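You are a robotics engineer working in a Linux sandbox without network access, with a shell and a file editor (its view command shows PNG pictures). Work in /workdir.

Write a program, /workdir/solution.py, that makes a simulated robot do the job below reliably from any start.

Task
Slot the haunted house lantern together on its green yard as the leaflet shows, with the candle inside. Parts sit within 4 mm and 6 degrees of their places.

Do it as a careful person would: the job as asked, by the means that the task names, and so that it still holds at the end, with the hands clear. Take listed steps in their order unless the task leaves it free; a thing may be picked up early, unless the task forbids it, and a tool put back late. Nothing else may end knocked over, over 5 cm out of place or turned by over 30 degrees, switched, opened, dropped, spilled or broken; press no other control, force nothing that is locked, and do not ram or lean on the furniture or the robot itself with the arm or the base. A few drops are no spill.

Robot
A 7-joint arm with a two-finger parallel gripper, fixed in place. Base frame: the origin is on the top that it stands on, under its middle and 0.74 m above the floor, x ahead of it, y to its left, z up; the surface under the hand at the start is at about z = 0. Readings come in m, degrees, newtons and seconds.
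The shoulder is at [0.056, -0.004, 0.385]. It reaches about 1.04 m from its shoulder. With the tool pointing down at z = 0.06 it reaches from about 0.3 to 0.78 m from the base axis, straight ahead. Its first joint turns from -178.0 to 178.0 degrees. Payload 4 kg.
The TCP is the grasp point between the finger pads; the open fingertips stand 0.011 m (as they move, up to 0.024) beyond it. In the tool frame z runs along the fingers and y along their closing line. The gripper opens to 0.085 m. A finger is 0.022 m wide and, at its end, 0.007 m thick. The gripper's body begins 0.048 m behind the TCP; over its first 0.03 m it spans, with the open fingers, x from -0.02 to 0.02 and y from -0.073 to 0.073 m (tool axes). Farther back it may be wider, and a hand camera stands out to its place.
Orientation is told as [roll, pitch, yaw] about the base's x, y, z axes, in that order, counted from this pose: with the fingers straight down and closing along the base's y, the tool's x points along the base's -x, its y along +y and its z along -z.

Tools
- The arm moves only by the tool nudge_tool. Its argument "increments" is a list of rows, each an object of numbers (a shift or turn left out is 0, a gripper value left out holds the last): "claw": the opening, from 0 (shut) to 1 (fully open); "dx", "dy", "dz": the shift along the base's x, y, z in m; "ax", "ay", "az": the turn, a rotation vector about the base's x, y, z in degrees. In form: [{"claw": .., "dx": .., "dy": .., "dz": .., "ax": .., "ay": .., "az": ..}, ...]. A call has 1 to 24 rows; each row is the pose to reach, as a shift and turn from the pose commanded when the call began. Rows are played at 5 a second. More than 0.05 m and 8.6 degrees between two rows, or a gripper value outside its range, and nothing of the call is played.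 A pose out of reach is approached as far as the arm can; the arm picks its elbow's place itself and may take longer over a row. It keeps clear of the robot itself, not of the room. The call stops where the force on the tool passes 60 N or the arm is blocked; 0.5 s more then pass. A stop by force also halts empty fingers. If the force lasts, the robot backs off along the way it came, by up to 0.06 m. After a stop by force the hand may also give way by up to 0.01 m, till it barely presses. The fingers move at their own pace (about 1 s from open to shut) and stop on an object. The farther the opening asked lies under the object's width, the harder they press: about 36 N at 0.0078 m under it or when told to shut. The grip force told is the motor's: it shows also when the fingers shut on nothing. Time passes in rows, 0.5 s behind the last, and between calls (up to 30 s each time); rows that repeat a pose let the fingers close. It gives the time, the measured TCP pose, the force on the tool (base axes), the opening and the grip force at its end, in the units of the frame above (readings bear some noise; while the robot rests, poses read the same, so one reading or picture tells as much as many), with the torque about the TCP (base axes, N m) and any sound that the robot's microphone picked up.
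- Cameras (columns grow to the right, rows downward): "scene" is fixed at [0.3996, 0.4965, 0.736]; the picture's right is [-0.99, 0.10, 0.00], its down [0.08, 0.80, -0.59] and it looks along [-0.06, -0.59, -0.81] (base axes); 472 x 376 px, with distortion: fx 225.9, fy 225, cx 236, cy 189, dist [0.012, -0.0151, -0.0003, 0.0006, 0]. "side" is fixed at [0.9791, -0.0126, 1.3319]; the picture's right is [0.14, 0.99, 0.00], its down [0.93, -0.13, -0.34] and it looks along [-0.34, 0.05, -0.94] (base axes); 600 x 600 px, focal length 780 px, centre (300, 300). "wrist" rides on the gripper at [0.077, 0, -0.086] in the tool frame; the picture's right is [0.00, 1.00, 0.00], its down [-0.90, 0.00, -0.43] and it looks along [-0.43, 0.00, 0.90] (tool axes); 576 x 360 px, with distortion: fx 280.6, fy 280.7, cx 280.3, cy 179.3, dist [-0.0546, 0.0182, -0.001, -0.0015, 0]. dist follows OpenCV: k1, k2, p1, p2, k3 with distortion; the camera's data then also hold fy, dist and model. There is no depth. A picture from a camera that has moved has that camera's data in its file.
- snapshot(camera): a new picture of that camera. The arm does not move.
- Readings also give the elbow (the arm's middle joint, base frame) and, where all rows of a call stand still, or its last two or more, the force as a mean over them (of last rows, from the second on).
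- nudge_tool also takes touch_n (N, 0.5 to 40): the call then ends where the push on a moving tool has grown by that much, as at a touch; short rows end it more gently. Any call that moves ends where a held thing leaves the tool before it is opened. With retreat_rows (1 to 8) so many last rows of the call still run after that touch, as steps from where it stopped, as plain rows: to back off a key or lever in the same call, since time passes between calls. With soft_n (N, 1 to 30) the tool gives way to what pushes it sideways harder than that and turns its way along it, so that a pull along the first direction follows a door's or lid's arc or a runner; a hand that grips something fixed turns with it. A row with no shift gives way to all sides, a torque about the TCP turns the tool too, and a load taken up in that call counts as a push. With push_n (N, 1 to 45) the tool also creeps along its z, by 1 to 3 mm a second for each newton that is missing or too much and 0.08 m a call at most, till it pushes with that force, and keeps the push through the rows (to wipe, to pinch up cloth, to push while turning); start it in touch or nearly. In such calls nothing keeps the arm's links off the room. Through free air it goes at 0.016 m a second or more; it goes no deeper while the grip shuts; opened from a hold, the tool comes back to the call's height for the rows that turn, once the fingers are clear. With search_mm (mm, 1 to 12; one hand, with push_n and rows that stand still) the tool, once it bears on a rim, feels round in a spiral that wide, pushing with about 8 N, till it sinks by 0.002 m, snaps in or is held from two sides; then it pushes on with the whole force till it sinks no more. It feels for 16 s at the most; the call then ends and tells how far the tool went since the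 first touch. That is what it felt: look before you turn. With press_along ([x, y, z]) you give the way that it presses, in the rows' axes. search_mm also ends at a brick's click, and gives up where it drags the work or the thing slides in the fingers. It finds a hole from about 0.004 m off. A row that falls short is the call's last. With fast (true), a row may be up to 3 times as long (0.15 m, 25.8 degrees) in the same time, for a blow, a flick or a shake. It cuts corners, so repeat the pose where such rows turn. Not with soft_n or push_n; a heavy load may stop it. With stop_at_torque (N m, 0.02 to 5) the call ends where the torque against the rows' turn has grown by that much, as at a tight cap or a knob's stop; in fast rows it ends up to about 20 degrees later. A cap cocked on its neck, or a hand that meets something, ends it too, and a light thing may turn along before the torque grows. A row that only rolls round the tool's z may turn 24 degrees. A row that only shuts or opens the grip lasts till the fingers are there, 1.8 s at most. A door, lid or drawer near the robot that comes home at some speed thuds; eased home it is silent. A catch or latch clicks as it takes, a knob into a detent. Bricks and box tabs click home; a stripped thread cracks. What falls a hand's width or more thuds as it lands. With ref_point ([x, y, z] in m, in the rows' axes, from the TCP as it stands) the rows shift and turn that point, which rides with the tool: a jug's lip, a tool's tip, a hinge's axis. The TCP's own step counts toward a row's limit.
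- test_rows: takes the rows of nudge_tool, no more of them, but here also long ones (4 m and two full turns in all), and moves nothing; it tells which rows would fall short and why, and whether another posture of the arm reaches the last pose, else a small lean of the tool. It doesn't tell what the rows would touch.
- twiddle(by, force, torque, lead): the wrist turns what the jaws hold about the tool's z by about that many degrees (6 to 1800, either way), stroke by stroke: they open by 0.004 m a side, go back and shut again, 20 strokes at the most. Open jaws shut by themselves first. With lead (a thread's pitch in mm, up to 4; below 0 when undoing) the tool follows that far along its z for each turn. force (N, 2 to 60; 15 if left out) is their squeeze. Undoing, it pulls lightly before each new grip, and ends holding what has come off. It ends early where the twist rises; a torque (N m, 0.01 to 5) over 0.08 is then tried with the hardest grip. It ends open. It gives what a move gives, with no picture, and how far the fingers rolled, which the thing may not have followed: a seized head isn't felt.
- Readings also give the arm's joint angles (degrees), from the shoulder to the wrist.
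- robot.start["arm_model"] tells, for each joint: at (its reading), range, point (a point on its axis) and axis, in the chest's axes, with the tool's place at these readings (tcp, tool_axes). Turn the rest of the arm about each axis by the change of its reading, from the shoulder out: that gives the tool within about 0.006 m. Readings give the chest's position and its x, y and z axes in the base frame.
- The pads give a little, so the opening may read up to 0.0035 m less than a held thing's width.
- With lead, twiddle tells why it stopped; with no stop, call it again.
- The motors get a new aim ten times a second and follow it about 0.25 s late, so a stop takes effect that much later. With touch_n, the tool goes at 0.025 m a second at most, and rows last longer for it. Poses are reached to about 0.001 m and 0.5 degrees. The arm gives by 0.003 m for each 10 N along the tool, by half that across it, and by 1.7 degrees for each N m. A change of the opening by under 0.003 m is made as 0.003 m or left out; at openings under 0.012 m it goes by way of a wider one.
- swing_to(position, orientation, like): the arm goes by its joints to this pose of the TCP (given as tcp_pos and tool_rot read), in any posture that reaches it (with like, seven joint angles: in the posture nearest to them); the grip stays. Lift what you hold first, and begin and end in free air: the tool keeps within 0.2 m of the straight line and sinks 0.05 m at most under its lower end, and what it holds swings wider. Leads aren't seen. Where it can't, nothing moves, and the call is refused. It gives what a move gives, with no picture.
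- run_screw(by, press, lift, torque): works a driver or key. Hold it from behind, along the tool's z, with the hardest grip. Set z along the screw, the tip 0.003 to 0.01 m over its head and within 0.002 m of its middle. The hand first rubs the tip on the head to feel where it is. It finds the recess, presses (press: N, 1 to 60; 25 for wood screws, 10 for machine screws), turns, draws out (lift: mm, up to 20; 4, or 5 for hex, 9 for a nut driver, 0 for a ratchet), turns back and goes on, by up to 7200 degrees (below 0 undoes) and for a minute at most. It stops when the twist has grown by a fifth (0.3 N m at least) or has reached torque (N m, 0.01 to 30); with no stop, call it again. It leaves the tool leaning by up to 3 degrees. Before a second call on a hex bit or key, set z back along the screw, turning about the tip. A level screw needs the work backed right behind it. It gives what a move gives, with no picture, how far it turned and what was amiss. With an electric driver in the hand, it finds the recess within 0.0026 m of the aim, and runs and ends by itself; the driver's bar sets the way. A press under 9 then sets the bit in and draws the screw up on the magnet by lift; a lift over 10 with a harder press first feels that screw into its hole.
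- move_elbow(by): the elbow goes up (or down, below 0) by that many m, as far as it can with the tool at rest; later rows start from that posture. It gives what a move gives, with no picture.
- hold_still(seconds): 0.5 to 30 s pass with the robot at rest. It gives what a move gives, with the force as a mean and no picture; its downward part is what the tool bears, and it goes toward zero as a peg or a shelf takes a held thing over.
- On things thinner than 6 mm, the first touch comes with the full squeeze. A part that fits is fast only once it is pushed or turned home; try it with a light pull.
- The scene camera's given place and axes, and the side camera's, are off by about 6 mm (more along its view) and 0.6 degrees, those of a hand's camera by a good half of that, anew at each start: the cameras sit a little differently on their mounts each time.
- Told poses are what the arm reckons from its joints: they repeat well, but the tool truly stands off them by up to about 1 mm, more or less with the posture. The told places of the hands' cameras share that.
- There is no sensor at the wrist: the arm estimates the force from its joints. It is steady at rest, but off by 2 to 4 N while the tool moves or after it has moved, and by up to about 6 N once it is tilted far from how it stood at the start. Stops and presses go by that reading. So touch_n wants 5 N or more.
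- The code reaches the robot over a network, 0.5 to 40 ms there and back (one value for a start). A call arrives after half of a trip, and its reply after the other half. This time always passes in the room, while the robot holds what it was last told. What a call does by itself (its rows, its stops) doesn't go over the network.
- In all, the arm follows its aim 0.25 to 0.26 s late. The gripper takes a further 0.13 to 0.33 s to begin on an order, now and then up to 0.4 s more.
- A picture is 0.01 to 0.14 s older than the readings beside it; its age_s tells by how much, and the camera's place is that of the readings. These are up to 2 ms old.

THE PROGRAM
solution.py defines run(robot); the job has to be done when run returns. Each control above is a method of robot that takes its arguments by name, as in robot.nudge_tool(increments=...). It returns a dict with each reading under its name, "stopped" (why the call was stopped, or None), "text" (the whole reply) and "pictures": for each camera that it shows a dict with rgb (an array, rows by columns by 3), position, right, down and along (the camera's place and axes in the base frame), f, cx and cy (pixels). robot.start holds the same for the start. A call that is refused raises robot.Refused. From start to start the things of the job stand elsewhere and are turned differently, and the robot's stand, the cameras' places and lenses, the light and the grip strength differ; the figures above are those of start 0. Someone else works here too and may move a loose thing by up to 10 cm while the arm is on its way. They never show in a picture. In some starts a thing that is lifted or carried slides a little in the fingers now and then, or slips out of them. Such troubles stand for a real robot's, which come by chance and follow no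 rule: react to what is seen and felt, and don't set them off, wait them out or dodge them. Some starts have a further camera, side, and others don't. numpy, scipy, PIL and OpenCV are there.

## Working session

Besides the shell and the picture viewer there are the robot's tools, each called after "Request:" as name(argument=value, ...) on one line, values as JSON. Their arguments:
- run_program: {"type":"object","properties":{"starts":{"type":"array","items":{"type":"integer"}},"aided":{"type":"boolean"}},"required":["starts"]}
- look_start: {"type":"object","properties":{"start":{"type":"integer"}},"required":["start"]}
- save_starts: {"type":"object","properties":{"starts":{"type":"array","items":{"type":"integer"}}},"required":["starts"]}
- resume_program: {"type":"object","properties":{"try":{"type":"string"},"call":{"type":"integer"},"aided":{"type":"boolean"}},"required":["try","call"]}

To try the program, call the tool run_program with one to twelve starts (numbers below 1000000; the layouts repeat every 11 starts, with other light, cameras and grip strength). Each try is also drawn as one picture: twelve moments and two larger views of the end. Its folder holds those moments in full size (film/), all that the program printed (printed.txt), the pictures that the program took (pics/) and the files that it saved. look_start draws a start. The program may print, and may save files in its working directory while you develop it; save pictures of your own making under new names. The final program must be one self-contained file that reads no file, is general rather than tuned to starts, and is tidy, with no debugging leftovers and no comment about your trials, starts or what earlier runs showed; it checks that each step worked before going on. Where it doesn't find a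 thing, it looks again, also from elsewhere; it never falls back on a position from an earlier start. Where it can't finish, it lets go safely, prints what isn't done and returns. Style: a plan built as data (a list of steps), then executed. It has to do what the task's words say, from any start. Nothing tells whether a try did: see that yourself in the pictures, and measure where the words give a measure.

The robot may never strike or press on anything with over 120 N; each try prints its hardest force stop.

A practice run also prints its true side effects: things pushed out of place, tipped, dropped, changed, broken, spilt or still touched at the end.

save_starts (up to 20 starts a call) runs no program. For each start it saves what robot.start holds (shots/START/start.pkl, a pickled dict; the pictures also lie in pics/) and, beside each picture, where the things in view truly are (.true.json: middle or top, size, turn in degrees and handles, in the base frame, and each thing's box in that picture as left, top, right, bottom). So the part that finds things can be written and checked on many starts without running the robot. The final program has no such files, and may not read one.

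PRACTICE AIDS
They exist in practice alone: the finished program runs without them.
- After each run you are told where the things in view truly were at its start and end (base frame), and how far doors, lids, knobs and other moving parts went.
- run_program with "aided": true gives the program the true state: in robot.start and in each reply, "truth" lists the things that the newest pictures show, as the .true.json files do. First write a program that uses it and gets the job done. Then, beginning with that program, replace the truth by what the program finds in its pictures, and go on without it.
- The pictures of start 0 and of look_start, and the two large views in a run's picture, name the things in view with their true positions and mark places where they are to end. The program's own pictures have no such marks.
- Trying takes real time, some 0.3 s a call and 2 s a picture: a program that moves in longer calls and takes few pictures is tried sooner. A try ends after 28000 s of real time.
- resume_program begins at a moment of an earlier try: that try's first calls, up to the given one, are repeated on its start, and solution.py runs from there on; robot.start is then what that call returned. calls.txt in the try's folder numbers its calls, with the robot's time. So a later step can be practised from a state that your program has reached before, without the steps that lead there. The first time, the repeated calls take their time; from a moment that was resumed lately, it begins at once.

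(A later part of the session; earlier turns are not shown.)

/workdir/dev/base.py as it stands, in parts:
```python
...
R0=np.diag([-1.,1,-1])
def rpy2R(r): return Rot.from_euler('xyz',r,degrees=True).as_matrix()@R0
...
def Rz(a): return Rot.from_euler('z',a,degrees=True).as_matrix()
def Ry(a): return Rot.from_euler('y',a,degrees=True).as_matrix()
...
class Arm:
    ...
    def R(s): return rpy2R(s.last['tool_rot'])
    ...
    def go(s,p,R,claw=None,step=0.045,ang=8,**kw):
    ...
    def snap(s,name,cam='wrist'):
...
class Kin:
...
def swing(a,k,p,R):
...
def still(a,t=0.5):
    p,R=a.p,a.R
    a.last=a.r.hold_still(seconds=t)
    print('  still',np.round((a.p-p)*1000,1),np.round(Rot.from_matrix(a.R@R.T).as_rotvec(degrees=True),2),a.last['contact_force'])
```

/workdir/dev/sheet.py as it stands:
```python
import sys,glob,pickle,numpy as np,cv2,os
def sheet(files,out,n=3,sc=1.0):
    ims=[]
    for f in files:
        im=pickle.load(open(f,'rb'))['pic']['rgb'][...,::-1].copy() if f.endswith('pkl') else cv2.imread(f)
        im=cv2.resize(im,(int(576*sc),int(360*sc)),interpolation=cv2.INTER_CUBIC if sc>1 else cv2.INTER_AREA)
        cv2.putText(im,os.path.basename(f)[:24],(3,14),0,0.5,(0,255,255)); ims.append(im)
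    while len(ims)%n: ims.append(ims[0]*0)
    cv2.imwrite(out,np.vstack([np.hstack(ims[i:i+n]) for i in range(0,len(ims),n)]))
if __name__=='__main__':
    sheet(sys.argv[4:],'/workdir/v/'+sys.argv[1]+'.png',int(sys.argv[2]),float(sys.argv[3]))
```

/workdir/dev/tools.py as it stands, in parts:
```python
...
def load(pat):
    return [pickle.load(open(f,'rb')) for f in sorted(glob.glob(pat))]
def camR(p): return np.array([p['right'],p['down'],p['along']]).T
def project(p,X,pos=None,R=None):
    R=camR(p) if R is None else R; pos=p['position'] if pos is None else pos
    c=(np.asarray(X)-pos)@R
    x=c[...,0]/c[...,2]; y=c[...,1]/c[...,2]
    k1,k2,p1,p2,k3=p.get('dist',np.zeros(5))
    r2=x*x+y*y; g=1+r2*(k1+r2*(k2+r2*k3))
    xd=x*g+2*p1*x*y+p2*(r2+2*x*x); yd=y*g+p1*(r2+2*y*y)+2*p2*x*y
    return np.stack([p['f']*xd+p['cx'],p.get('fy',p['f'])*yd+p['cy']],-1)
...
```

View /workdir/v/s.png

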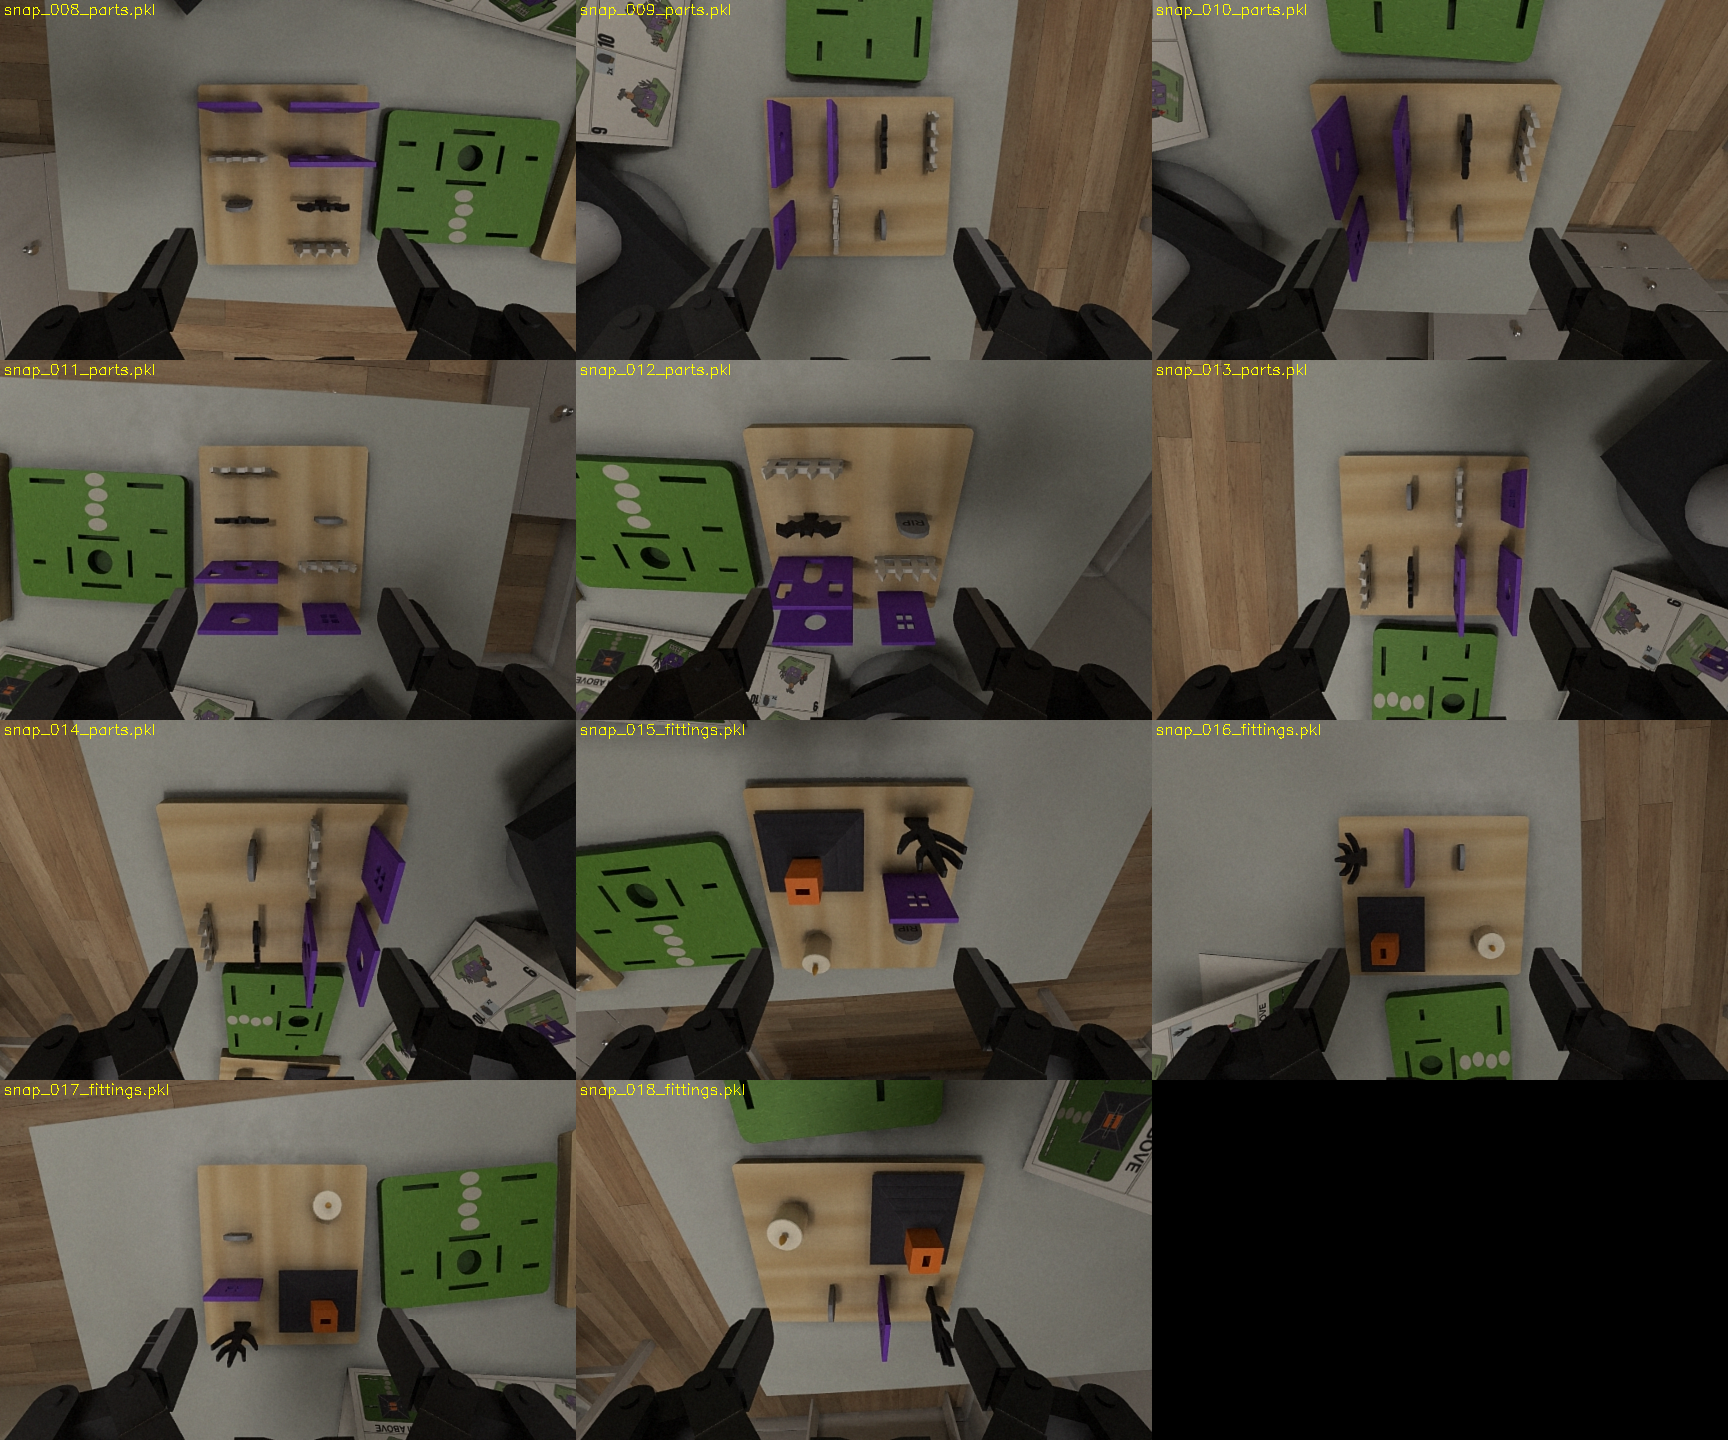

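```bash
cd /workdir/dev; cat > cal1.py <<'EOF'
from tools import *
from scipy.optimize import least_squares
from scipy.ndimage import map_coordinates, gaussian_filter1d
np.set_printoptions(suppress=True,linewidth=200,precision=3)
import sys
run=sys.argv[1] if len(sys.argv)>1 else '003_start1'
S=load(f'../runs/{run}/snap_*.pkl')
for s in S:
    p=s['pic']; a=s['arm']; R=rpy2R(a['tool_rot'])
    print(1000*R.T@(p['position']-a['tcp_pos']), Rot.from_matrix(R.T@camR(p)).as_rotvec(degrees=True), np.round(a['tool_rot']),p['age_s'])
A=[];b=[]
for s in S:
    p=s['pic']; a=s['arm']; R=rpy2R(a['tool_rot'])
    A.append(np.c_[R,np.eye(3)]); b.append(p['position']-a['tcp_pos'])
A=np.vstack(A); b=np.concatenate(b); x=np.linalg.lstsq(A,b,rcond=None)[0]; print(x*1000,np.std(A@x-b)*1000)
EOF
python3 cal1.py
```

```text
[ 75.041  -0.95  -82.355] [-20.1   -19.96   88.295] [  0.  16. -45.] 0.09
[ 74.991  -0.732 -82.509] [-20.084 -19.967  88.423] [  0.   5. -45.] 0.095
[ 74.329   0.408 -82.51 ] [-19.938 -19.837  88.444] [   0.   15. -135.] 0.102
[ 74.045  -0.155 -82.298] [-19.977 -19.805  88.395] [   0.    5. -135.] 0.113
[ 75.403   0.905 -82.47 ] [-19.893 -19.994  88.435] [  0.  16. 135.] 0.092
[ 75.1     1.063 -82.097] [-19.862 -20.034  88.425] [  0.   5. 135.] 0.113
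[ 76.139  -0.136 -82.452] [-20.031 -20.138  88.414] [ 0. 16. 45.] 0.101
[ 76.129  -0.121 -82.383] [-19.998 -20.15   88.367] [-0.  6. 45.] 0.106
[ 75.041  -0.38  -82.016] [-20.161 -20.013  88.386] [ -0.  15. -42.] 0.092
[ 74.281   0.006 -82.967] [-19.947 -19.844  88.382] [  -0.   16. -132.] 0.105
[ 74.46    0.093 -82.011] [-19.928 -19.824  88.428] [  -0.   -9. -132.] 0.103
[ 75.241   0.948 -82.509] [-19.83  -19.99   88.436] [ -0.  16. 138.] 0.112
[ 75.188   0.63  -82.385] [-19.883 -19.937  88.316] [  0.  -9. 138.] 0.109
[ 75.859  -0.002 -81.885] [-19.99  -20.111  88.406] [ 0. 15. 48.] 0.12
[ 76.201  -0.    -82.444] [-20.06  -20.105  88.399] [ 0. -9. 48.] 0.094
[ 74.701  -0.973 -82.054] [-20.142 -19.99   88.384] [  0.  -9. -51.] 0.117
[ 74.225   0.523 -82.761] [-19.916 -19.844  88.413] [   0.   15. -141.] 0.109
[ 75.605   0.888 -82.153] [-19.841 -20.042  88.444] [ -0.  15. 129.] 0.122
[ 75.88   -0.24  -82.455] [-20.075 -20.135  88.288] [  0. -10.  39.] 0.118
[ 75.137   0.046 -82.272  -0.518  -0.729   0.068] 0.17554050878258814
```

```bash
cd /workdir/dev; cat > cal2.py <<'EOF'
from tools import *
from scipy.optimize import least_squares
from scipy.ndimage import map_coordinates, gaussian_filter1d
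np.set_printoptions(suppress=True,linewidth=200,precision=3)
S=load('../runs/003_start1/snap_*yard.pkl')
rects=np.array([[0,71,61,6.7],[0,-1,61,6.7],[-45,35,6.7,41],[45,35,6.7,41],[-94,50,25,6.7],[-88,-15,25,6.7],[92,40,19,6.7],[-72,-79,55,6.7],[72,-79,55,6.7],[0,0,250,190]])/1000.
circ=np.array([0,35,18.5])/1000.
def samples(rects,circ):
    X=[];N=[];K=[]
    for i,(x,y,a,b) in enumerate(rects):
        m=0.014 if i==9 else 0.0015
        for (h,l,ax) in ((b,a,1),(a,b,0)):
            n=int(np.round(REF[i][2+(1-ax)]/0.003))+1 if i!=9 else 30
            for s in (-1,1):
                for t in np.linspace(-l/2+m,l/2-m,n):
                    p=[x+t,y+s*h/2] if ax else [x+s*h/2,y+t]
                    X.append(p+[0.022]); nn=[0,0,0]; nn[ax]=s*(-1 if i==9 else 1); N.append(nn); K.append(i)
    for t in np.linspace(0,6.283,36,endpoint=False):
        X.append([circ[0]+circ[2]*np.cos(t),circ[1]+circ[2]*np.sin(t),0.022]); N.append([np.cos(t),np.sin(t),0]); K.append(10)
    return np.array(X),np.array(N,float),np.array(K)
REF=rects.copy()
def pose(v): return v[:3],Rot.from_rotvec(v[3:]).as_matrix()
Y=np.array([0.523,0.014,0]); RY=Rz(45)
def find(p,uv,n,rng,mode):
    f=p['rgb'].astype(float)
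    if mode=='lin': f=(f/255)**2.2*255
    g=f[...,1]; ex=f[...,1]-f[...,2]
    out=[]
    s=np.arange(-rng-2,rng+2.01,0.25)
    P=uv[:,None]+n[:,None]*s[None,:,None]
    res=[]
    for im in (g,ex):
        pr=map_coordinates(im,[P[...,1],P[...,0]],order=3,mode='nearest')
        d=gaussian_filter1d(pr,3,axis=1,order=1)*4
        i=d[:,8:-8].argmax(1)+8; r=np.arange(len(i))
        a,b,c=d[r,i-1],d[r,i],d[r,i+1]
        res.append((s[i]+0.25*0.5*(a-c)/(a-2*b+c-1e-9),b))
    return res
def vis(uv):
    u,v=uv.T
    return (u>6)&(u<570)&(v>6)&(v<350)&~((v>220)&((u<205)|(u>370)))
# per view poses in the yard frame
V=[]
for s in S:
    p=s['pic']; R=camR(p); t=p['position']-R@np.array([0,0,0.011])
    V.append(np.r_[RY.T@(t-Y),Rot.from_matrix(RY.T@R).as_rotvec()])
V=np.array(V)
for it,rng in enumerate((9,6,4,2,2,2)):
    X,N,K=samples(rects,circ); obs=[]
    for s,v in zip(S,V):
        p=s['pic']; t,R=pose(v); uv=project(p,X,t,R)
        T=np.c_[-N[:,1],N[:,0],N[:,2]]; d=project(p,X+T*1e-3,t,R)-uv; n=np.c_[d[:,1],-d[:,0]]; n/=np.linalg.norm(n,axis=1)[:,None]
        n*=np.sign(((project(p,X+N*1e-3,t,R)-uv)*n).sum(1))[:,None]
        (o1,b1),(o2,b2)=find(p,uv,n,rng,sys.argv[1] if (sys:=__import__('sys')) else 0)
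        o=np.where(K==9,o2,o1); b=np.where(K==9,b2,b1)
        ok=vis(uv)&(b>1)&(np.abs(o)<rng)
        if it>=3: ok&=(K!=9)
        obs.append((ok,uv+n*o[:,None],n))
    free=it>=2
    def res(x):
        Vv=x[:V.size].reshape(-1,6); r=rects.copy(); c=circ.copy()
        if free: r[:9]=x[V.size:V.size+36].reshape(9,4); c=x[-3:]
        X,_,_=samples(r,c); out=[]
        for s,v,(ok,q,n) in zip(S,Vv,obs):
            out.append(((project(s['pic'],X[ok],*pose(v))-q[ok])*n[ok]).sum(1))
        if free: out.append(1e5*np.array([r[2,0]+0.045,r[3,0]-0.045,r[2,1]-0.035,r[3,1]-0.035]))
        return np.concatenate(out)
    x0=np.r_[V.ravel(),rects[:9].ravel(),circ] if free else V.ravel()
    r=least_squares(res,x0,loss='cauchy',f_scale=max(0.2,rng/8),x_scale=1e-3,max_nfev=25)
    V=r.x[:V.size].reshape(-1,6)
    if free: rects[:9]=r.x[V.size:V.size+36].reshape(9,4); circ=r.x[-3:]
    print(it,np.median(np.abs(r.fun)),len(r.fun))
print(rects*1000,circ*1000)
for (s,v,(ok,q,n)) in zip(S,V,obs):
    X,N,K=samples(rects,circ); e=((project(s['pic'],X,*pose(v))-q)*n).sum(1); m=(K==9)&vis(q)
    print([round(np.median(e[m&(N@d>0.9)]),2) if (m&(N@d>0.9)).any() else None for d in ([1,0,0],[-1,0,0],[0,1,0],[0,-1,0])])
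for mode in ('cam','tcp'):
  for scale in (0,1):
    def res2(x):
        out=[]
        for s,v in zip(S,V):
            p=s['pic']; R=camR(p); t=p['position']
            if mode=='tcp':
                Rt=rpy2R(s['arm']['tool_rot']); t=s['arm']['tcp_pos']+Rt@np.array([75.137,0.046,-82.272])/1000; R=Rt@Rot.from_rotvec([-20,-20,88.39],degrees=True).as_matrix()
            t=t+R@x[:3]; R=R@Rot.from_rotvec(x[3:6]).as_matrix()
            Ro=Rot.from_rotvec(x[9:12]).as_matrix()@RY
            tv,Rv=pose(v); tv=tv*(1+scale*x[12])
            c=np.array([0,0.02,0.022*(1+scale*x[12])])
            # error of the yard's middle as seen through the told pose
            out.append(np.r_[R@Rv.T@(c-tv)+t-(Ro@c+Y+x[6:9]),0.1*Rot.from_matrix(R@Rv.T@Ro.T).as_rotvec()])
        return np.concatenate(out)*1000
    r=least_squares(res2,np.zeros(13),x_scale=1e-3)
    print(mode,'mount',r.x[:3]*1000,np.degrees(r.x[3:6]),'yard',r.x[6:9]*1000,np.degrees(r.x[9:12]),r.x[12]); 
    e=r.fun.reshape(-1,6); e[:,3:]*=0.573; print(e if not scale else e.std(0))
EOF
time python3 cal2.py srgb
```

```text
0 0.19957299700456724 3375
1 0.17083760540544363 3384
2 0.08630418951766985 3396
3 0.07667271750357257 2666
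4 0.0742124857853277 2665
5 0.07426108774892479 2665
[[  0.011  71.011  60.719   6.716]
 [  0.055  -1.006  60.623   6.831]
 [-45.     35.      6.691  40.743]
 [ 45.     35.      6.734  40.695]
 [-94.025  49.964  24.677   6.681]
 [-87.916 -15.075  24.7     6.783]
 [ 91.935  40.003  18.872   6.795]
 [-72.057 -78.021  54.951   6.726]
 [ 70.04  -77.992  50.756   6.809]
 [  0.      0.    250.    190.   ]] [-0.016 34.998 18.589]
[np.float64(-0.15), np.float64(-0.18), np.float64(-0.4), np.float64(-0.01)]
[np.float64(-0.37), np.float64(-0.33), np.float64(-0.3), np.float64(-0.28)]
[np.float64(-0.24), np.float64(-0.14), np.float64(-0.19), np.float64(-0.22)]
[np.float64(-0.23), None, np.float64(-0.33), np.float64(-0.39)]
[np.float64(-0.12), np.float64(-0.31), np.float64(-0.15), np.float64(-0.41)]
[np.float64(-0.34), np.float64(-0.25), np.float64(-0.33), np.float64(-0.12)]
[np.float64(-0.11), np.float64(-0.16), np.float64(-0.06), np.float64(-0.15)]
[None, np.float64(0.08), np.float64(-0.32), np.float64(-0.33)]
cam mount [ -3.687  -1.184 -13.363] [ 0.13   0.158 -0.18 ] yard [ 0.612 -0.073  0.881] [ 0.035 -0.179  0.181] 0.0
[[ 0.134  0.101 -0.056 -0.09  -0.115  0.002]
 [-0.154  0.063  0.129  0.005  0.047 -0.005]
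 [ 0.084 -0.092 -0.169 -0.076 -0.06   0.013]
 [-0.181 -0.057 -0.052  0.066  0.034 -0.038]
 [ 0.324 -0.032  0.109  0.189 -0.014  0.033]
 [-0.236  0.065 -0.301 -0.084 -0.031  0.022]
 [ 0.286  0.023  0.062  0.089  0.1   -0.01 ]
 [-0.257 -0.071  0.279 -0.099  0.038 -0.017]]
cam mount [ -3.686  -1.163 -13.352] [ 0.131  0.158 -0.179] yard [ 0.612 -0.073  0.943] [ 0.035 -0.179  0.181] -0.0002555572511687832
[0.221 0.067 0.171 0.099 0.064 0.021]
tcp mount [ -3.893  -1.339 -12.725] [ 0.147  0.198 -0.256] yard [0.627 0.551 0.111] [ 0.011 -0.057  0.272] 0.0
[[ 0.075  0.162 -0.047 -0.069 -0.147 -0.092]
 [-0.041 -0.034 -0.023  0.016  0.006  0.015]
 [-0.289 -0.126  0.029 -0.118 -0.065  0.041]
 [ 0.1   -0.074  0.291  0.072  0.065 -0.071]
 [ 0.254 -0.024 -0.     0.188 -0.03   0.055]
 [ 0.054  0.068  0.046 -0.106 -0.035  0.056]
 [-0.044 -0.04  -0.366  0.094  0.133  0.015]
 [-0.109  0.068  0.07  -0.077  0.073 -0.021]]
tcp mount [ -3.885  -1.198 -12.649] [ 0.155  0.198 -0.254] yard [0.626 0.55  0.527] [ 0.011 -0.057  0.271] -0.0017077002605766784
[0.15  0.088 0.139 0.102 0.084 0.053]
real	0m27.516s
user	0m31.430s
sys	0m0.302s
```

```bash
cd /workdir/dev; cat > lay.py <<'EOF'
from tools import *
import json
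np.set_printoptions(suppress=True,linewidth=200,precision=1)
acc={}
for s in range(20):
    T={}
    for f in glob.glob(f'../shots/{s}/pics/*.true.json'):
        for t in json.load(open(f))['things']: T[(t['name'],tuple(t['centre']))]=t
    T=list(T.values()); Y=[t for t in T if 'yard' in t['name']][0]
    for B in [t for t in T if 'board' in t['name'] or 'leaflet' in t['name']]:
        d=Rz(-Y['yaw'])@(np.array(B['centre'])-Y['centre'])*1000
        if s<11: print(s,B['name'],d,B['yaw']-Y['yaw'])
        if 'leaflet' in B['name']: continue
        for t in T:
            d=Rz(-B['yaw'])@(np.array(t['centre'])-B['centre'])*1000
            if abs(d[0])<115 and abs(d[1])<130 and t is not B: acc.setdefault((B['name'],t['name'],d[0]>0),[]).append(d)
for k,v in acc.items(): print(k,np.mean(v,0),np.std(v,0),len(v))
EOF
python3 lay.py
```

```text
0 lantern parts board [-281.7  -10.6   -1. ] -2.0
1 lantern leaflet [ -7.1 323.9 122. ] -10.0
1 lantern fittings board [269.4   3.5  -1. ] -6.0
1 lantern parts board [-264.5  -11.3   -1. ] 3.0
2 lantern leaflet [ 53. 327. 122.] 14.0
2 lantern fittings board [272.   3.  -1.] -7.0
3 lantern leaflet [ 83.6 331.3 122. ] -14.0
3 lantern fittings board [294.1 -30.   -1. ] -2.0
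4 lantern parts board [-263.1  -50.5   -1. ] 5.0
5 lantern leaflet [-28.3 319.6 122. ] -6.0
5 lantern fittings board [272.2  -4.9  -1. ] 5.0
6 lantern leaflet [ -0.6 318.6 122. ] -8.0
6 lantern fittings board [266.  -39.3  -1. ] -6.0
6 lantern parts board [-273.2   25.9   -1. ] -5.0
7 lantern leaflet [ 22.2 297.6 122. ] -16.0
7 lantern fittings board [301.  -44.4  -1. ] -1.0
8 lantern parts board [-288.9   36.7   -1. ] -15.0
8 lantern fittings board [267.2 -74.3  -1. ] -11.0
8 lantern leaflet [ 99.6 297.6 122. ] 2.0
9 lantern fittings board [266.1  -8.1  -1. ] 1.0
9 lantern leaflet [-40.  306.9 122. ] 10.0
10 lantern parts board [-275.8  -79.8   -1. ] 5.0
('lantern parts board', 'round-window wall', np.True_) [54.5 96.5 45. ] [0.5 0.4 0. ] 12
('lantern parts board', 'narrow wall', np.False_) [-60.5  96.6  45. ] [0.6 0.4 0. ] 12
('lantern parts board', 'door wall', np.True_) [54.3 32.6 45. ] [0.3 0.4 0. ] 12
('lantern parts board', 'rooftop bat', np.True_) [ 54.5 -31.2  25. ] [0.4 0.4 0. ] 12
('lantern parts board', 'gravestone', np.False_) [-60.6 -31.4  26. ] [0.5 0.3 0. ] 12
('lantern parts board', 'picket fence', np.False_) [-60.5  32.6  24. ] [0.4 0.4 0. ] 12
('lantern parts board', 'picket fence', np.True_) [ 54.5 -95.2  24. ] [0.6 0.5 0. ] 12
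('lantern fittings board', 'narrow wall', np.True_) [59.2 30.4 45. ] [0.5 0.6 0. ] 12
('lantern fittings board', 'bare tree', np.True_) [59.4 96.5 59. ] [0.5 0.4 0. ] 12
('lantern fittings board', 'gravestone', np.True_) [ 59.3 -34.4  26. ] [0.5 0.5 0. ] 12
('lantern fittings board', 'battery candle', np.False_) [-55.3 -74.5  40. ] [0.5 0.4 0. ] 12
('lantern fittings board', 'tower roof', np.False_) [-50.7  60.3  50. ] [0.5 0.3 0. ] 12
```

```bash
cd /workdir; cat > dev/ex2.py <<'EOF'
BP={'round':(0,54.5,96.5,105),'narrowA':(0,-60.5,96.5,105),'door':(0,54.5,32.5,105),'bat':(0,54.5,-31.5,65),'graveA':(0,-60.5,-31.5,66),
    'fenceA':(0,-60.5,32.5,63),'fenceB':(0,54.5,-95.5,63),'narrowB':(1,59.3,30.5,105),'tree':(1,59.3,96.5,134),'graveB':(1,59.3,-34.5,66),'candle':(1,-55.3,-74.5,80),'roof':(1,-50.7,60.3,100)}
NM={'round':'round-window wall','narrow':'narrow wall','door':'door wall','bat':'rooftop bat','grave':'gravestone','fence':'picket fence','tree':'bare tree','candle':'battery candle','roof':'tower roof'}
def boards(truth):
    out=[]
    for b,nm in enumerate(('lantern parts board','lantern fittings board')):
        B=[t for t in truth if t['name']==nm][0]; A=[];C=[]
        for k,v in BP.items():
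            if v[0]!=b: continue
            g=np.array(B['centre'])+Rz(B['yaw'])@[v[1]/1e3,v[2]/1e3,0]
            c=min([t['centre'] for t in truth if t['name']==NM[k.rstrip('AB')]],key=lambda c:np.linalg.norm((c-g)[:2]))
            A.append(complex(v[1],v[2])/1e3); C.append(complex(c[0],c[1]))
        A=np.array(A);C=np.array(C); ang=np.angle(((C-C.mean())*np.conj(A-A.mean())).sum()); o=C.mean()-A.mean()*np.exp(1j*ang)
        out.append((np.array([o.real,o.imag,0]),np.degrees(ang)))
    return out
def claw(a,c,n=1):
    a.last=a.r.nudge_tool(increments=[{'claw':c}]*n)
    print('claw',c,a.last['gripper_width'],a.last['gripper_force'],a.last['contact_force'],a.last['wrist_torque'],a.last['tcp_pos'],a.last['tool_rot'],a.last['clock'])
def run(robot):
    a=Arm(robot); k=Kin(robot.start)
    B=boards(robot.start['truth']); print(B)
    sc=robot.start['pictures']['scene']
    for name,depth,flip,lean in (('round',0.004,0,0),('door',0.004,0,0),('narrowA',0.004,0,0),('bat',0.004,0,0),('graveA',0.004,0,0),('fenceB',0.004,0,0),('tree',0.02,0,-15),('roof',0.002,0,0),('candle',0.02,0,0)):
        b,x,y,top=BP[name]; o,yaw=B[b]
        p=o+Rz(yaw)@[x/1e3,y/1e3,top/1e3-depth]; R=Rz(yaw+flip)@Ry(lean)@R0
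        up=np.r_[p[:2],0.24]
        if a.p[2]<0.2: a.go([a.p[0],a.p[1],0.24],a.R)
        if not swing(a,k,up,R): continue
        claw(a,0.4 if name not in('roof','candle') else 0.75)
        a.go(p+[0,0,0.05],R); still(a); a.snap(name+'_over')
        a.go(p,R,step=0.01); a.go(p,R); still(a); a.snap(name+'_at')
        claw(a,0); still(a); a.snap(name+'_shut')
        a.go(p+[0,0,0.03],R,step=0.005); still(a)
        a.go(up,R); still(a); a.snap(name+'_held')
        Rs=np.array([np.cross(sc['along'],sc['down']),sc['along'],sc['down']]).T
        Rs=Rot.from_matrix(Rs).as_matrix()
        L=top/1e3-depth-0.02
        for dist,Rv in ((0.11,Rs),(0.13,Rs@Rz(90))):
            c=sc['position']+sc['along']*dist-sc['down']*L
            if swing(a,k,c,Rv): still(a); a.snap(name+'_show','scene')
        swing(a,k,up,R)
        a.go(p+[0,0,0.03],R); a.go(p+[0,0,0.02],R); still(a); a.snap(name+'_back')
        a.go(p,R,step=0.004,touch_n=8); print(a.last['text']); still(a)
        claw(a,0.4 if name not in('roof','candle') else 0.75)
        a.go(p+[0,0,0.05],R,step=0.02)
EOF
cat dev/base.py dev/ex2.py > solution.py
```

```text
(no output)
```

Request:
run_program(starts=[1], aided=true)

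```text
start 1: the program ran to its end; ended at 291 s after 258 calls; force stops 0; side effects: none; picture: runs/004_start1/film.png
truly, at the start (base frame, m): lantern yard middle [0.523, 0.014, 0.011], turned 45.0 degrees; round-window wall middle [0.309, -0.076, 0.055], turned 48.0 degrees; narrow wall middle [0.232, -0.162, 0.055], turned 48.0 degrees; narrow wall middle [0.738, 0.268, 0.055], turned 39.0 degrees; door wall middle [0.356, -0.119, 0.055], turned 48.0 degrees; rooftop bat middle [0.404, -0.161, 0.035], turned 48.0 degrees; bare tree middle [0.696, 0.319, 0.069], turned 39.0 degrees; gravestone middle [0.779, 0.218, 0.036], turned 39.0 degrees; gravestone middle [0.327, -0.247, 0.036], turned 48.0 degrees; picket fence middle [0.28, -0.204, 0.034], turned 48.0 degrees; picket fence middle [0.452, -0.204, 0.034], turned 48.0 degrees; battery candle middle [0.716, 0.114, 0.05], turned 39.0 degrees; tower roof middle [0.634, 0.222, 0.06], turned 39.0 degrees; lantern leaflet middle [0.289, 0.238, 0.133], turned 35.0 degrees; lantern fittings board middle [0.711, 0.207, 0.01], turned 39.0 degrees; lantern parts board middle [0.344, -0.181, 0.01], turned 48.0 degrees
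truly, at the end (base frame, m): lantern yard middle [0.523, 0.014, 0.011], turned 45.0 degrees; round-window wall middle [0.308, -0.076, 0.055], turned 48.0 degrees; narrow wall middle [0.232, -0.162, 0.055], turned 48.0 degrees; narrow wall middle [0.738, 0.268, 0.055], turned 39.0 degrees; door wall middle [0.356, -0.119, 0.055], turned 48.0 degrees; rooftop bat middle [0.404, -0.162, 0.035], turned 48.0 degrees; bare tree middle [0.696, 0.319, 0.069], turned 39.0 degrees; gravestone middle [0.779, 0.218, 0.036], turned 39.0 degrees; gravestone middle [0.327, -0.247, 0.036], turned 48.0 degrees; picket fence middle [0.279, -0.205, 0.034], turned 48.0 degrees; picket fence middle [0.452, -0.205, 0.034], turned 48.0 degrees; battery candle middle [0.716, 0.114, 0.05], turned 40.0 degrees; tower roof middle [0.635, 0.222, 0.06], turned 40.0 degrees; lantern fittings board middle [0.711, 0.207, 0.01], turned 39.0 degrees; lantern leaflet middle [0.289, 0.238, 0.133], turned 35.0 degrees
3, 0.4] [0.18, 0.15, -0.06] [0.7158, 0.1141, 0.061] [0.0, 0.0, 39.3] 268.3
  still [0. 0. 0.] [0. 0. 0.] [0.4, -2.0, 0.3]
snap candle_shut 1.3
go [0.7158 0.1143 0.09  ] [ 0.   0.  39.3] err [-0.5 -0.3 -0.2] [ 0.    0.   -0.01] None F [-0.8, -2.6, -2.0] q [10.5, 67.2, 2.1, 50.9, -2.2, 61.9, -149.4] t 271.1 1.6 []
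  still [ 0.   0.  -0.3] [0. 0. 0.] [-0.7, -2.4, -1.8]
go [0.7158 0.1143 0.24  ] [ 0.   0.  39.3] err [-0.6  0.2 -0.5] [ 0.01  0.14 -0.01] None F [-0.4, -1.3, -0.2] q [10.9, 57.9, 3.6, 42.8, -3.1, 79.4, -149.2] t 273.4 1.2 []
  still [0.5 0.  0.4] [-0.01 -0.14  0.  ] [0.8, -1.8, 0.8]
snap candle_held 1.3
swing [ 0.4454 -0.4059  0.6768] [-50.5   0.  -25.8] err [-0.  -0.2  0. ] [-0.01  0.22  0.16] None q [-20.2, 36.0, 4.7, 25.8, 51.9, 109.8, -158.9] [ -21.   36.    0.   25.   55.  111. -160.] t 277.9 3.1
  still [ 0.4  0.2 -0.2] [0.  0.  0.1] [-1.5, -3.1, 1.2]
snap candle_show 1.2
refused it found no way there; nothing moved
swing [0.7158 0.1143 0.24  ] [ 0.   0.  39.3] err [-0.3  0.2  0.3] [-0.15 -0.13 -0.01] None q [10.1, 57.9, 0.7, 42.9, -0.5, 79.1, -150.3] [  10.   58.    0.   43.   -0.   79. -150.] t 282.5 3.2
go [0.7158 0.1143 0.09  ] [ 0.   0.  39.3] err [ 0.4 -0.5  0.1] [ 0.22  0.05 -0.01] None F [-1.0, -1.7, -0.2] q [10.2, 67.3, 1.7, 50.6, -2.1, 62.2, -149.3] t 284.0 1.4 []
go [0.7158 0.1143 0.08  ] [ 0.   0.  39.3] err [-0.   0.3 -0.3] [ 0.22  0.05 -0.01] None F [-0.1, -1.0, -0.5] q [10.3, 68.2, 1.8, 50.7, -2.2, 61.2, -149.4] t 284.7 0.7 []
  still [-0.1 -0.1  0.2] [-0.06  0.08  0.  ] [-0.1, -1.3, -0.7]
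snap candle_back 1.2
go [0.7158 0.1143 0.06  ] [ 0.   0.  39.3] err [0.4 0.4 1. ] [-0.03 -0.28 -0.02] None F [-0.3, -1.2, 2.4] q [10.6, 69.6, 2.2, 51.1, -2.3, 59.0, -149.4] t 287.2 1.4 []
clock: 287.2
tcp_pos: [0.7162, 0.1147, 0.061]
tool_rot: [-0.2, -0.2, 39.3]
contact_force: [-0.3, -1.2, 2.4]
wrist_torque: [0.08, 0.13, 0.07]
gripper_width: 0.036
gripper_force: 40.7
joint angles: [10.6, 69.6, 2.2, 51.1, -2.3, 59.0, -149.4]
elbow: [0.449, 0.0669, 0.531]
joints allow a turn about the tool's z of: [40.0, -350.0]
chest position: [-0.0001, 0.0, 0.385]
chest axes: [[1.0, 0.0, 0.0001], [0.0, 1.0, 0.0], [-0.0001, 0.0, 1.0]]
  still [0.  0.1 0. ] [0. 0. 0.] [0.1, -1.3, 2.8]
claw 0.75 0.0645 0.0 [-2.1, -1.4, -0.5] [0.16, -0.21, -0.1] [0.7163, 0.1145, 0.0598] [-0.3, 0.1, 39.3] 289.5
go [0.7158 0.1143 0.11  ] [ 0.   0.  39.3] err [-0.9 -0.4 -0.8] [ 0.01  0.14 -0.01] None F [-0.9, -2.7, -2.2] q [10.7, 65.7, 2.6, 50.5, -2.6, 64.0, -149.2] t 290.6 0.8 []
```

```bash
cd /workdir; grep -v -e ^snap runs/004_start1/printed.txt | sed 's/ q \[.* t / t /' | cut -c1-170 | sed -n 2,36p; grep -e '^claw 0 ' -e unreach -e refus runs/004_start1/printed.txt; python3 - <<'EOF'
import glob,pickle,cv2,numpy as np
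fs=sorted(glob.glob('runs/004_start1/snap*show.pkl')); print(fs)
ims=[pickle.load(open(f,'rb'))['pic']['rgb'][20:280,126:346,::-1] for f in fs]
ims=[cv2.resize(i,None,fx=1.7,fy=1.7,interpolation=cv2.INTER_CUBIC) for i in ims]
while len(ims)%5: ims.append(ims[0]*0)
cv2.imwrite('v/s.png',np.vstack([np.hstack(ims[i:i+5]) for i in range(0,len(ims),5)]))
EOF
```

```text
swing [ 0.3087 -0.076   0.24  ] [ 0.   0.  48.2] err [ 0.4 -0.   0.2] [ 0.07 -0.07  0.01] None t 13.6 9.7
claw 0.4 0.034 0.1 [-0.3, 0.5, -0.5] [-0.03, 0.07, -0.09] [0.3092, -0.076, 0.2401] [0.0, -0.1, 48.2] 15.1
go [ 0.3087 -0.076   0.151 ] [ 0.   0.  48.2] err [-1.   0.1  0.3] [ 0.07 -0.07  0.01] None F [-1.1, -1.5, -0.8] t 16.1 1.1 []
  still [ 0.2 -0.1  0.2] [0. 0. 0.] [-1.1, -1.5, -0.9]
go [ 0.3087 -0.076   0.101 ] [ 0.   0.  48.2] err [ 0.1 -0.4 -0.5] [ 0.07 -0.07  0.01] None F [-1.3, -1.2, 0.2] t 18.9 1.5 []
go [ 0.3087 -0.076   0.101 ] [ 0.   0.  48.2] err [ 0.1  0.8 -0.6] [-0.36  0.19  0.01] None F [-1.1, -1.3, 1.1] t 19.6 1.3 []
  still [ 0.1 -0.1  0.1] [-0.07 -0.07  0.  ] [-1.2, -1.4, 0.9]
claw 0 0.006 40.5 [-2.3, -1.8, -0.6] [0.18, -0.43, -0.16] [0.3089, -0.0752, 0.1015] [-0.1, 0.4, 48.2] 22.1
  still [ 0.   0.  -0.1] [-0.07 -0.07  0.  ] [-2.2, -1.7, -0.4]
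go [ 0.3087 -0.076   0.131 ] [ 0.   0.  48.2] err [ 0.3 -0.6 -0.4] [0.27 0.3  0.01] None F [-1.0, -2.1, -1.5] t 24.8 4.6 []
  still [0.  0.  0.1] [0. 0. 0.] [-0.4, -2.1, -1.5]
go [ 0.3087 -0.076   0.24  ] [ 0.   0.  48.2] err [-0.5 -0.5  0.4] [ 0.01 -0.14  0.01] None F [-2.0, -2.1, 0.4] t 26.9 2.1 []
  still [-0.4  0.2 -0.5] [0. 0. 0.] [-0.4, -2.0, 0.3]
unreachable [ 0.459 -0.377  0.703] [-50.   0. -26.] [ -18.   47.    0.    2.   64.  122. -144.] -13.08594281282612
unreachable [ 0.465 -0.366  0.687] [  -0.  -50. -116.] [-17.  40.   0.  16.  59. 117. 113.] -0.37226880894652936
swing [ 0.3087 -0.076   0.24  ] [ 0.   0.  48.2] err [-0.9 -0.3 -0.1] [ 0.01 -0.14  0.01] None t 28.7 1.1
go [ 0.3087 -0.076   0.131 ] [ 0.   0.  48.2] err [ 0.9 -0.  -0.1] [ 0.07 -0.07  0.01] None F [-0.5, -2.3, -2.1] t 29.8 2.9 []
go [ 0.3087 -0.076   0.121 ] [ 0.   0.  48.2] err [-0.2  0.5 -0.3] [ 0.07 -0.07  0.01] None F [-0.8, -2.0, 0.6] t 30.5 1.8 []
  still [ 0.1 -0.1  0.3] [-0.07 -0.07 -0.  ] [-0.8, -1.8, 0.6]
go [ 0.3087 -0.076   0.101 ] [ 0.   0.  48.2] err [-0.1 -0.3  0.4] [-0.36  0.19 -0.09] None F [-1.3, -2.7, -0.9] t 33.3 3.2 []
clock: 33.3
tcp_pos: [0.3086, -0.0763, 0.1014]
tool_rot: [-0.1, 0.4, 48.1]
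contact_force: [-1.3, -2.7, -0.9]
wrist_torque: [0.32, -0.26, 0.06]
gripper_width: 0.006
gripper_force: 41.0
joint angles: [-16.2, 36.0, 0.9, 141.6, -4.0, 2.4, -110.9]
elbow: [0.296, -0.0741, 0.7251]
joints allow a turn about the tool's z of: [140.0, -360.0]
chest position: [-0.0001, 0.0, 0.385]
chest axes: [[1.0, 0.0, 0.0], [0.0, 1.0, 0.0], [0.0, 0.0, 1.0]]
  still [0.  0.4 0. ] [-0.  -0.   0.1] [-1.4, -2.8, 1.3]
claw 0.4 0.034 0.2 [-1.7, -1.7, -0.5] [0.11, -0.24, 0.04] [0.3087, -0.0759, 0.1013] [0.4, 0.5, 48.2] 35.6
go [ 0.3087 -0.076   0.151 ] [ 0.   0.  48.2] err [ 0.2 -0.2  0.5] [ 0.02 -0.28  0.01] None F [-0.4, -0.6, -0.8] t 36.7 1.3 []
claw 0 0.006 40.5 [-2.3, -1.8, -0.6] [0.18, -0.43, -0.16] [0.3089, -0.0752, 0.1015] [-0.1, 0.4, 48.2] 22.1
unreachable [ 0.459 -0.377  0.703] [-50.   0. -26.] [ -18.   47.    0.    2.   64.  122. -144.] -13.08594281282612
unreachable [ 0.465 -0.366  0.687] [  -0.  -50. -116.] [-17.  40.   0.  16.  59. 117. 113.] -0.37226880894652936
claw 0 0.006 40.5 [-1.4, -1.5, 1.1] [0.31, -0.29, 0.05] [0.3565, -0.1184, 0.1013] [-0.4, -0.2, 48.2] 46.1
unreachable [ 0.459 -0.377  0.703] [-50.   0. -26.] [ -18.   47.    0.    2.   64.  122. -144.] -13.08594281282612
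unreachable [ 0.465 -0.366  0.687] [  -0.  -50. -116.] [-17.  40.   0.  16.  59. 117. 113.] -0.37226880894652936
claw 0 0.006 41.2 [0.3, -1.7, 0.7] [0.15, 0.05, 0.03] [0.233, -0.1625, 0.1049] [0.5, 0.1, 48.1] 73.5
unreachable [ 0.459 -0.377  0.703] [-50.   0. -26.] [ -18.   47.    0.    2.   64.  122. -144.] -13.08594281282612
unreachable [ 0.465 -0.366  0.687] [  -0.  -50. -116.] [-17.  40.   0.  16.  59. 117. 113.] -0.37226880894652936
claw 0 0.006 40.8 [-1.1, -2.3, -0.7] [0.43, -0.2, 0.07] [0.4042, -0.1611, 0.0607] [-0.1, 0.0, 48.2] 104.8
refused it found no way there; nothing moved
claw 0 0.006 40.6 [-1.6, -0.3, -0.6] [0.1, -0.23, 0.0] [0.327, -0.2475, 0.0623] [0.0, 0.0, 48.2] 141.3
refused it found no way there; nothing moved
claw 0 0.006 41.3 [0.4, -3.4, 0.2] [0.48, -0.02, -0.03] [0.4519, -0.2039, 0.0591] [0.1, 0.1, 48.2] 179.1
refused it found no way there; nothing moved
claw 0 0.006 41.3 [-0.6, -2.6, 1.3] [0.28, 0.01, -0.07] [0.6964, 0.3195, 0.1144] [-0.3, -15.0, 39.4] 217.2
unreachable [ 0.464 -0.368  0.711] [-50.   0. -26.] [ -17.   56.    0.    2.   76.  127. -126.] -27.439619569863975
unreachable [ 0.469 -0.357  0.696] [  -0.  -50. -116.] [-16.  46.   0.   2.  64. 122. 122.] -10.418212880037181
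claw 0 0.0275 41.7 [0.0, -2.4, 0.1] [0.32, 0.04, 0.08] [0.6336, 0.2217, 0.0978] [0.0, 0.0, 39.3] 242.4
unreachable [ 0.458 -0.379  0.701] [-50.   0. -26.] [ -18.   46.    0.    2.   63.  121. -146.] -11.35556073949781
unreachable [ 0.464 -0.368  0.686] [  -0.  -50. -116.] [-17.  39.   0.  17.  59. 117. 112.] 0.3557488019239514
claw 0 0.036 40.2 [0.6, -2.3, 0.4] [0.18, 0.15, -0.06] [0.7158, 0.1141, 0.061] [0.0, 0.0, 39.3] 268.3
refused it found no way there; nothing moved
['runs/004_start1/snap_019_bat_show.pkl', 'runs/004_start1/snap_025_graveA_show.pkl', 'runs/004_start1/snap_031_fenceB_show.pkl', 'runs/004_start1/snap_047_candle_show.pkl']
```

View /workdir/v/s.png

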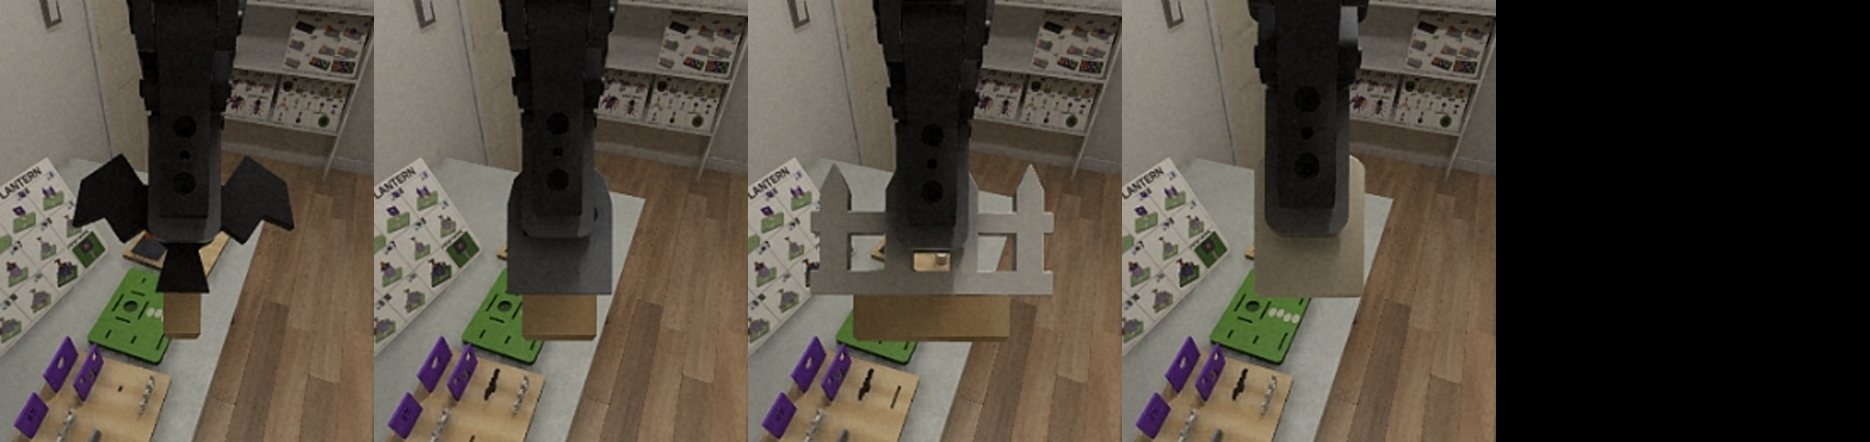

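```bash
cd /workdir; python3 - <<'EOF'
import glob,pickle,cv2,numpy as np
fs=sorted(glob.glob('runs/004_start1/snap*show.pkl'))[:3]
ims=[pickle.load(open(f,'rb'))['pic']['rgb'][175:235,180:290,::-1] for f in fs]
ims=[cv2.resize(i,None,fx=5.5,fy=5.5,interpolation=cv2.INTER_CUBIC) for i in ims]
cv2.imwrite('v/z.png',np.clip(np.hstack(ims)*1.6,0,255))
EOF
python3 dev/sheet.py s 3 1 runs/004_start1/snap*held.pkl; grep -A1 -e 'go.*' runs/004_start1/printed.txt | grep -B1 '^clock' | grep ^go | sed 's/ q \[.* t / t /'
```

```text
go [ 0.3087 -0.076   0.101 ] [ 0.   0.  48.2] err [-0.1 -0.3  0.4] [-0.36  0.19 -0.09] None F [-1.3, -2.7, -0.9] t 33.3 3.2 []
go [ 0.3564 -0.1186  0.101 ] [ 0.   0.  48.2] err [-0.5  0.2  1.1] [ 0.07 -0.07  0.01] None F [-0.4, -1.5, -0.3] t 57.4 2.0 []
go [ 0.232  -0.1617  0.101 ] [ 0.   0.  48.2] err [-1.6  0.8 18.7] [0.19 0.36 0.01] stopped in row 2: the force on the tool changed by as much as was asked; the commanded pose now lies on the row's line, as far along as the tool got F [-2.0, -1.8, 3.9] t 88.9 3.4 []
go [ 0.4041 -0.1613  0.061 ] [ 0.   0.  48.2] err [ 0.2 -0.6 -0.3] [-0.07 -0.07  0.01] None F [-2.0, -2.3, 0.8] t 127.4 2.4 []
go [ 0.3274 -0.247   0.062 ] [ 0.   0.  48.2] err [0.2 0.1 0.7] [0.07 0.07 0.01] None F [0.6, -0.8, 1.6] t 165.3 4.2 []
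go [ 0.4518 -0.204   0.059 ] [ 0.   0.  48.2] err [ 0.2 -0.4  0.3] [-0.21 -0.08  0.01] None F [-0.9, -2.2, 1.5] t 201.1 4.7 []
go [0.6961 0.3192 0.114 ] [  0.  -15.   39.3] err [-0.   0.6  0.6] [-0.28  0.03  0.03] None F [-0.7, -2.2, 1.9] t 228.4 4.7 []
go [0.634  0.2215 0.098 ] [ 0.   0.  39.3] err [ 0.5 -0.   0. ] [ 0.    0.   -0.01] None F [-0.4, -2.6, -0.1] t 253.5 1.9 []
go [0.7158 0.1143 0.06  ] [ 0.   0.  39.3] err [0.4 0.4 1. ] [-0.03 -0.28 -0.02] None F [-0.3, -1.2, 2.4] t 287.2 1.4 [][ WARN:0@0.077] global loadsave.cpp:1063 imwrite_ Unsupported depth image for selected encoder is fallbacked to CV_8U.
```

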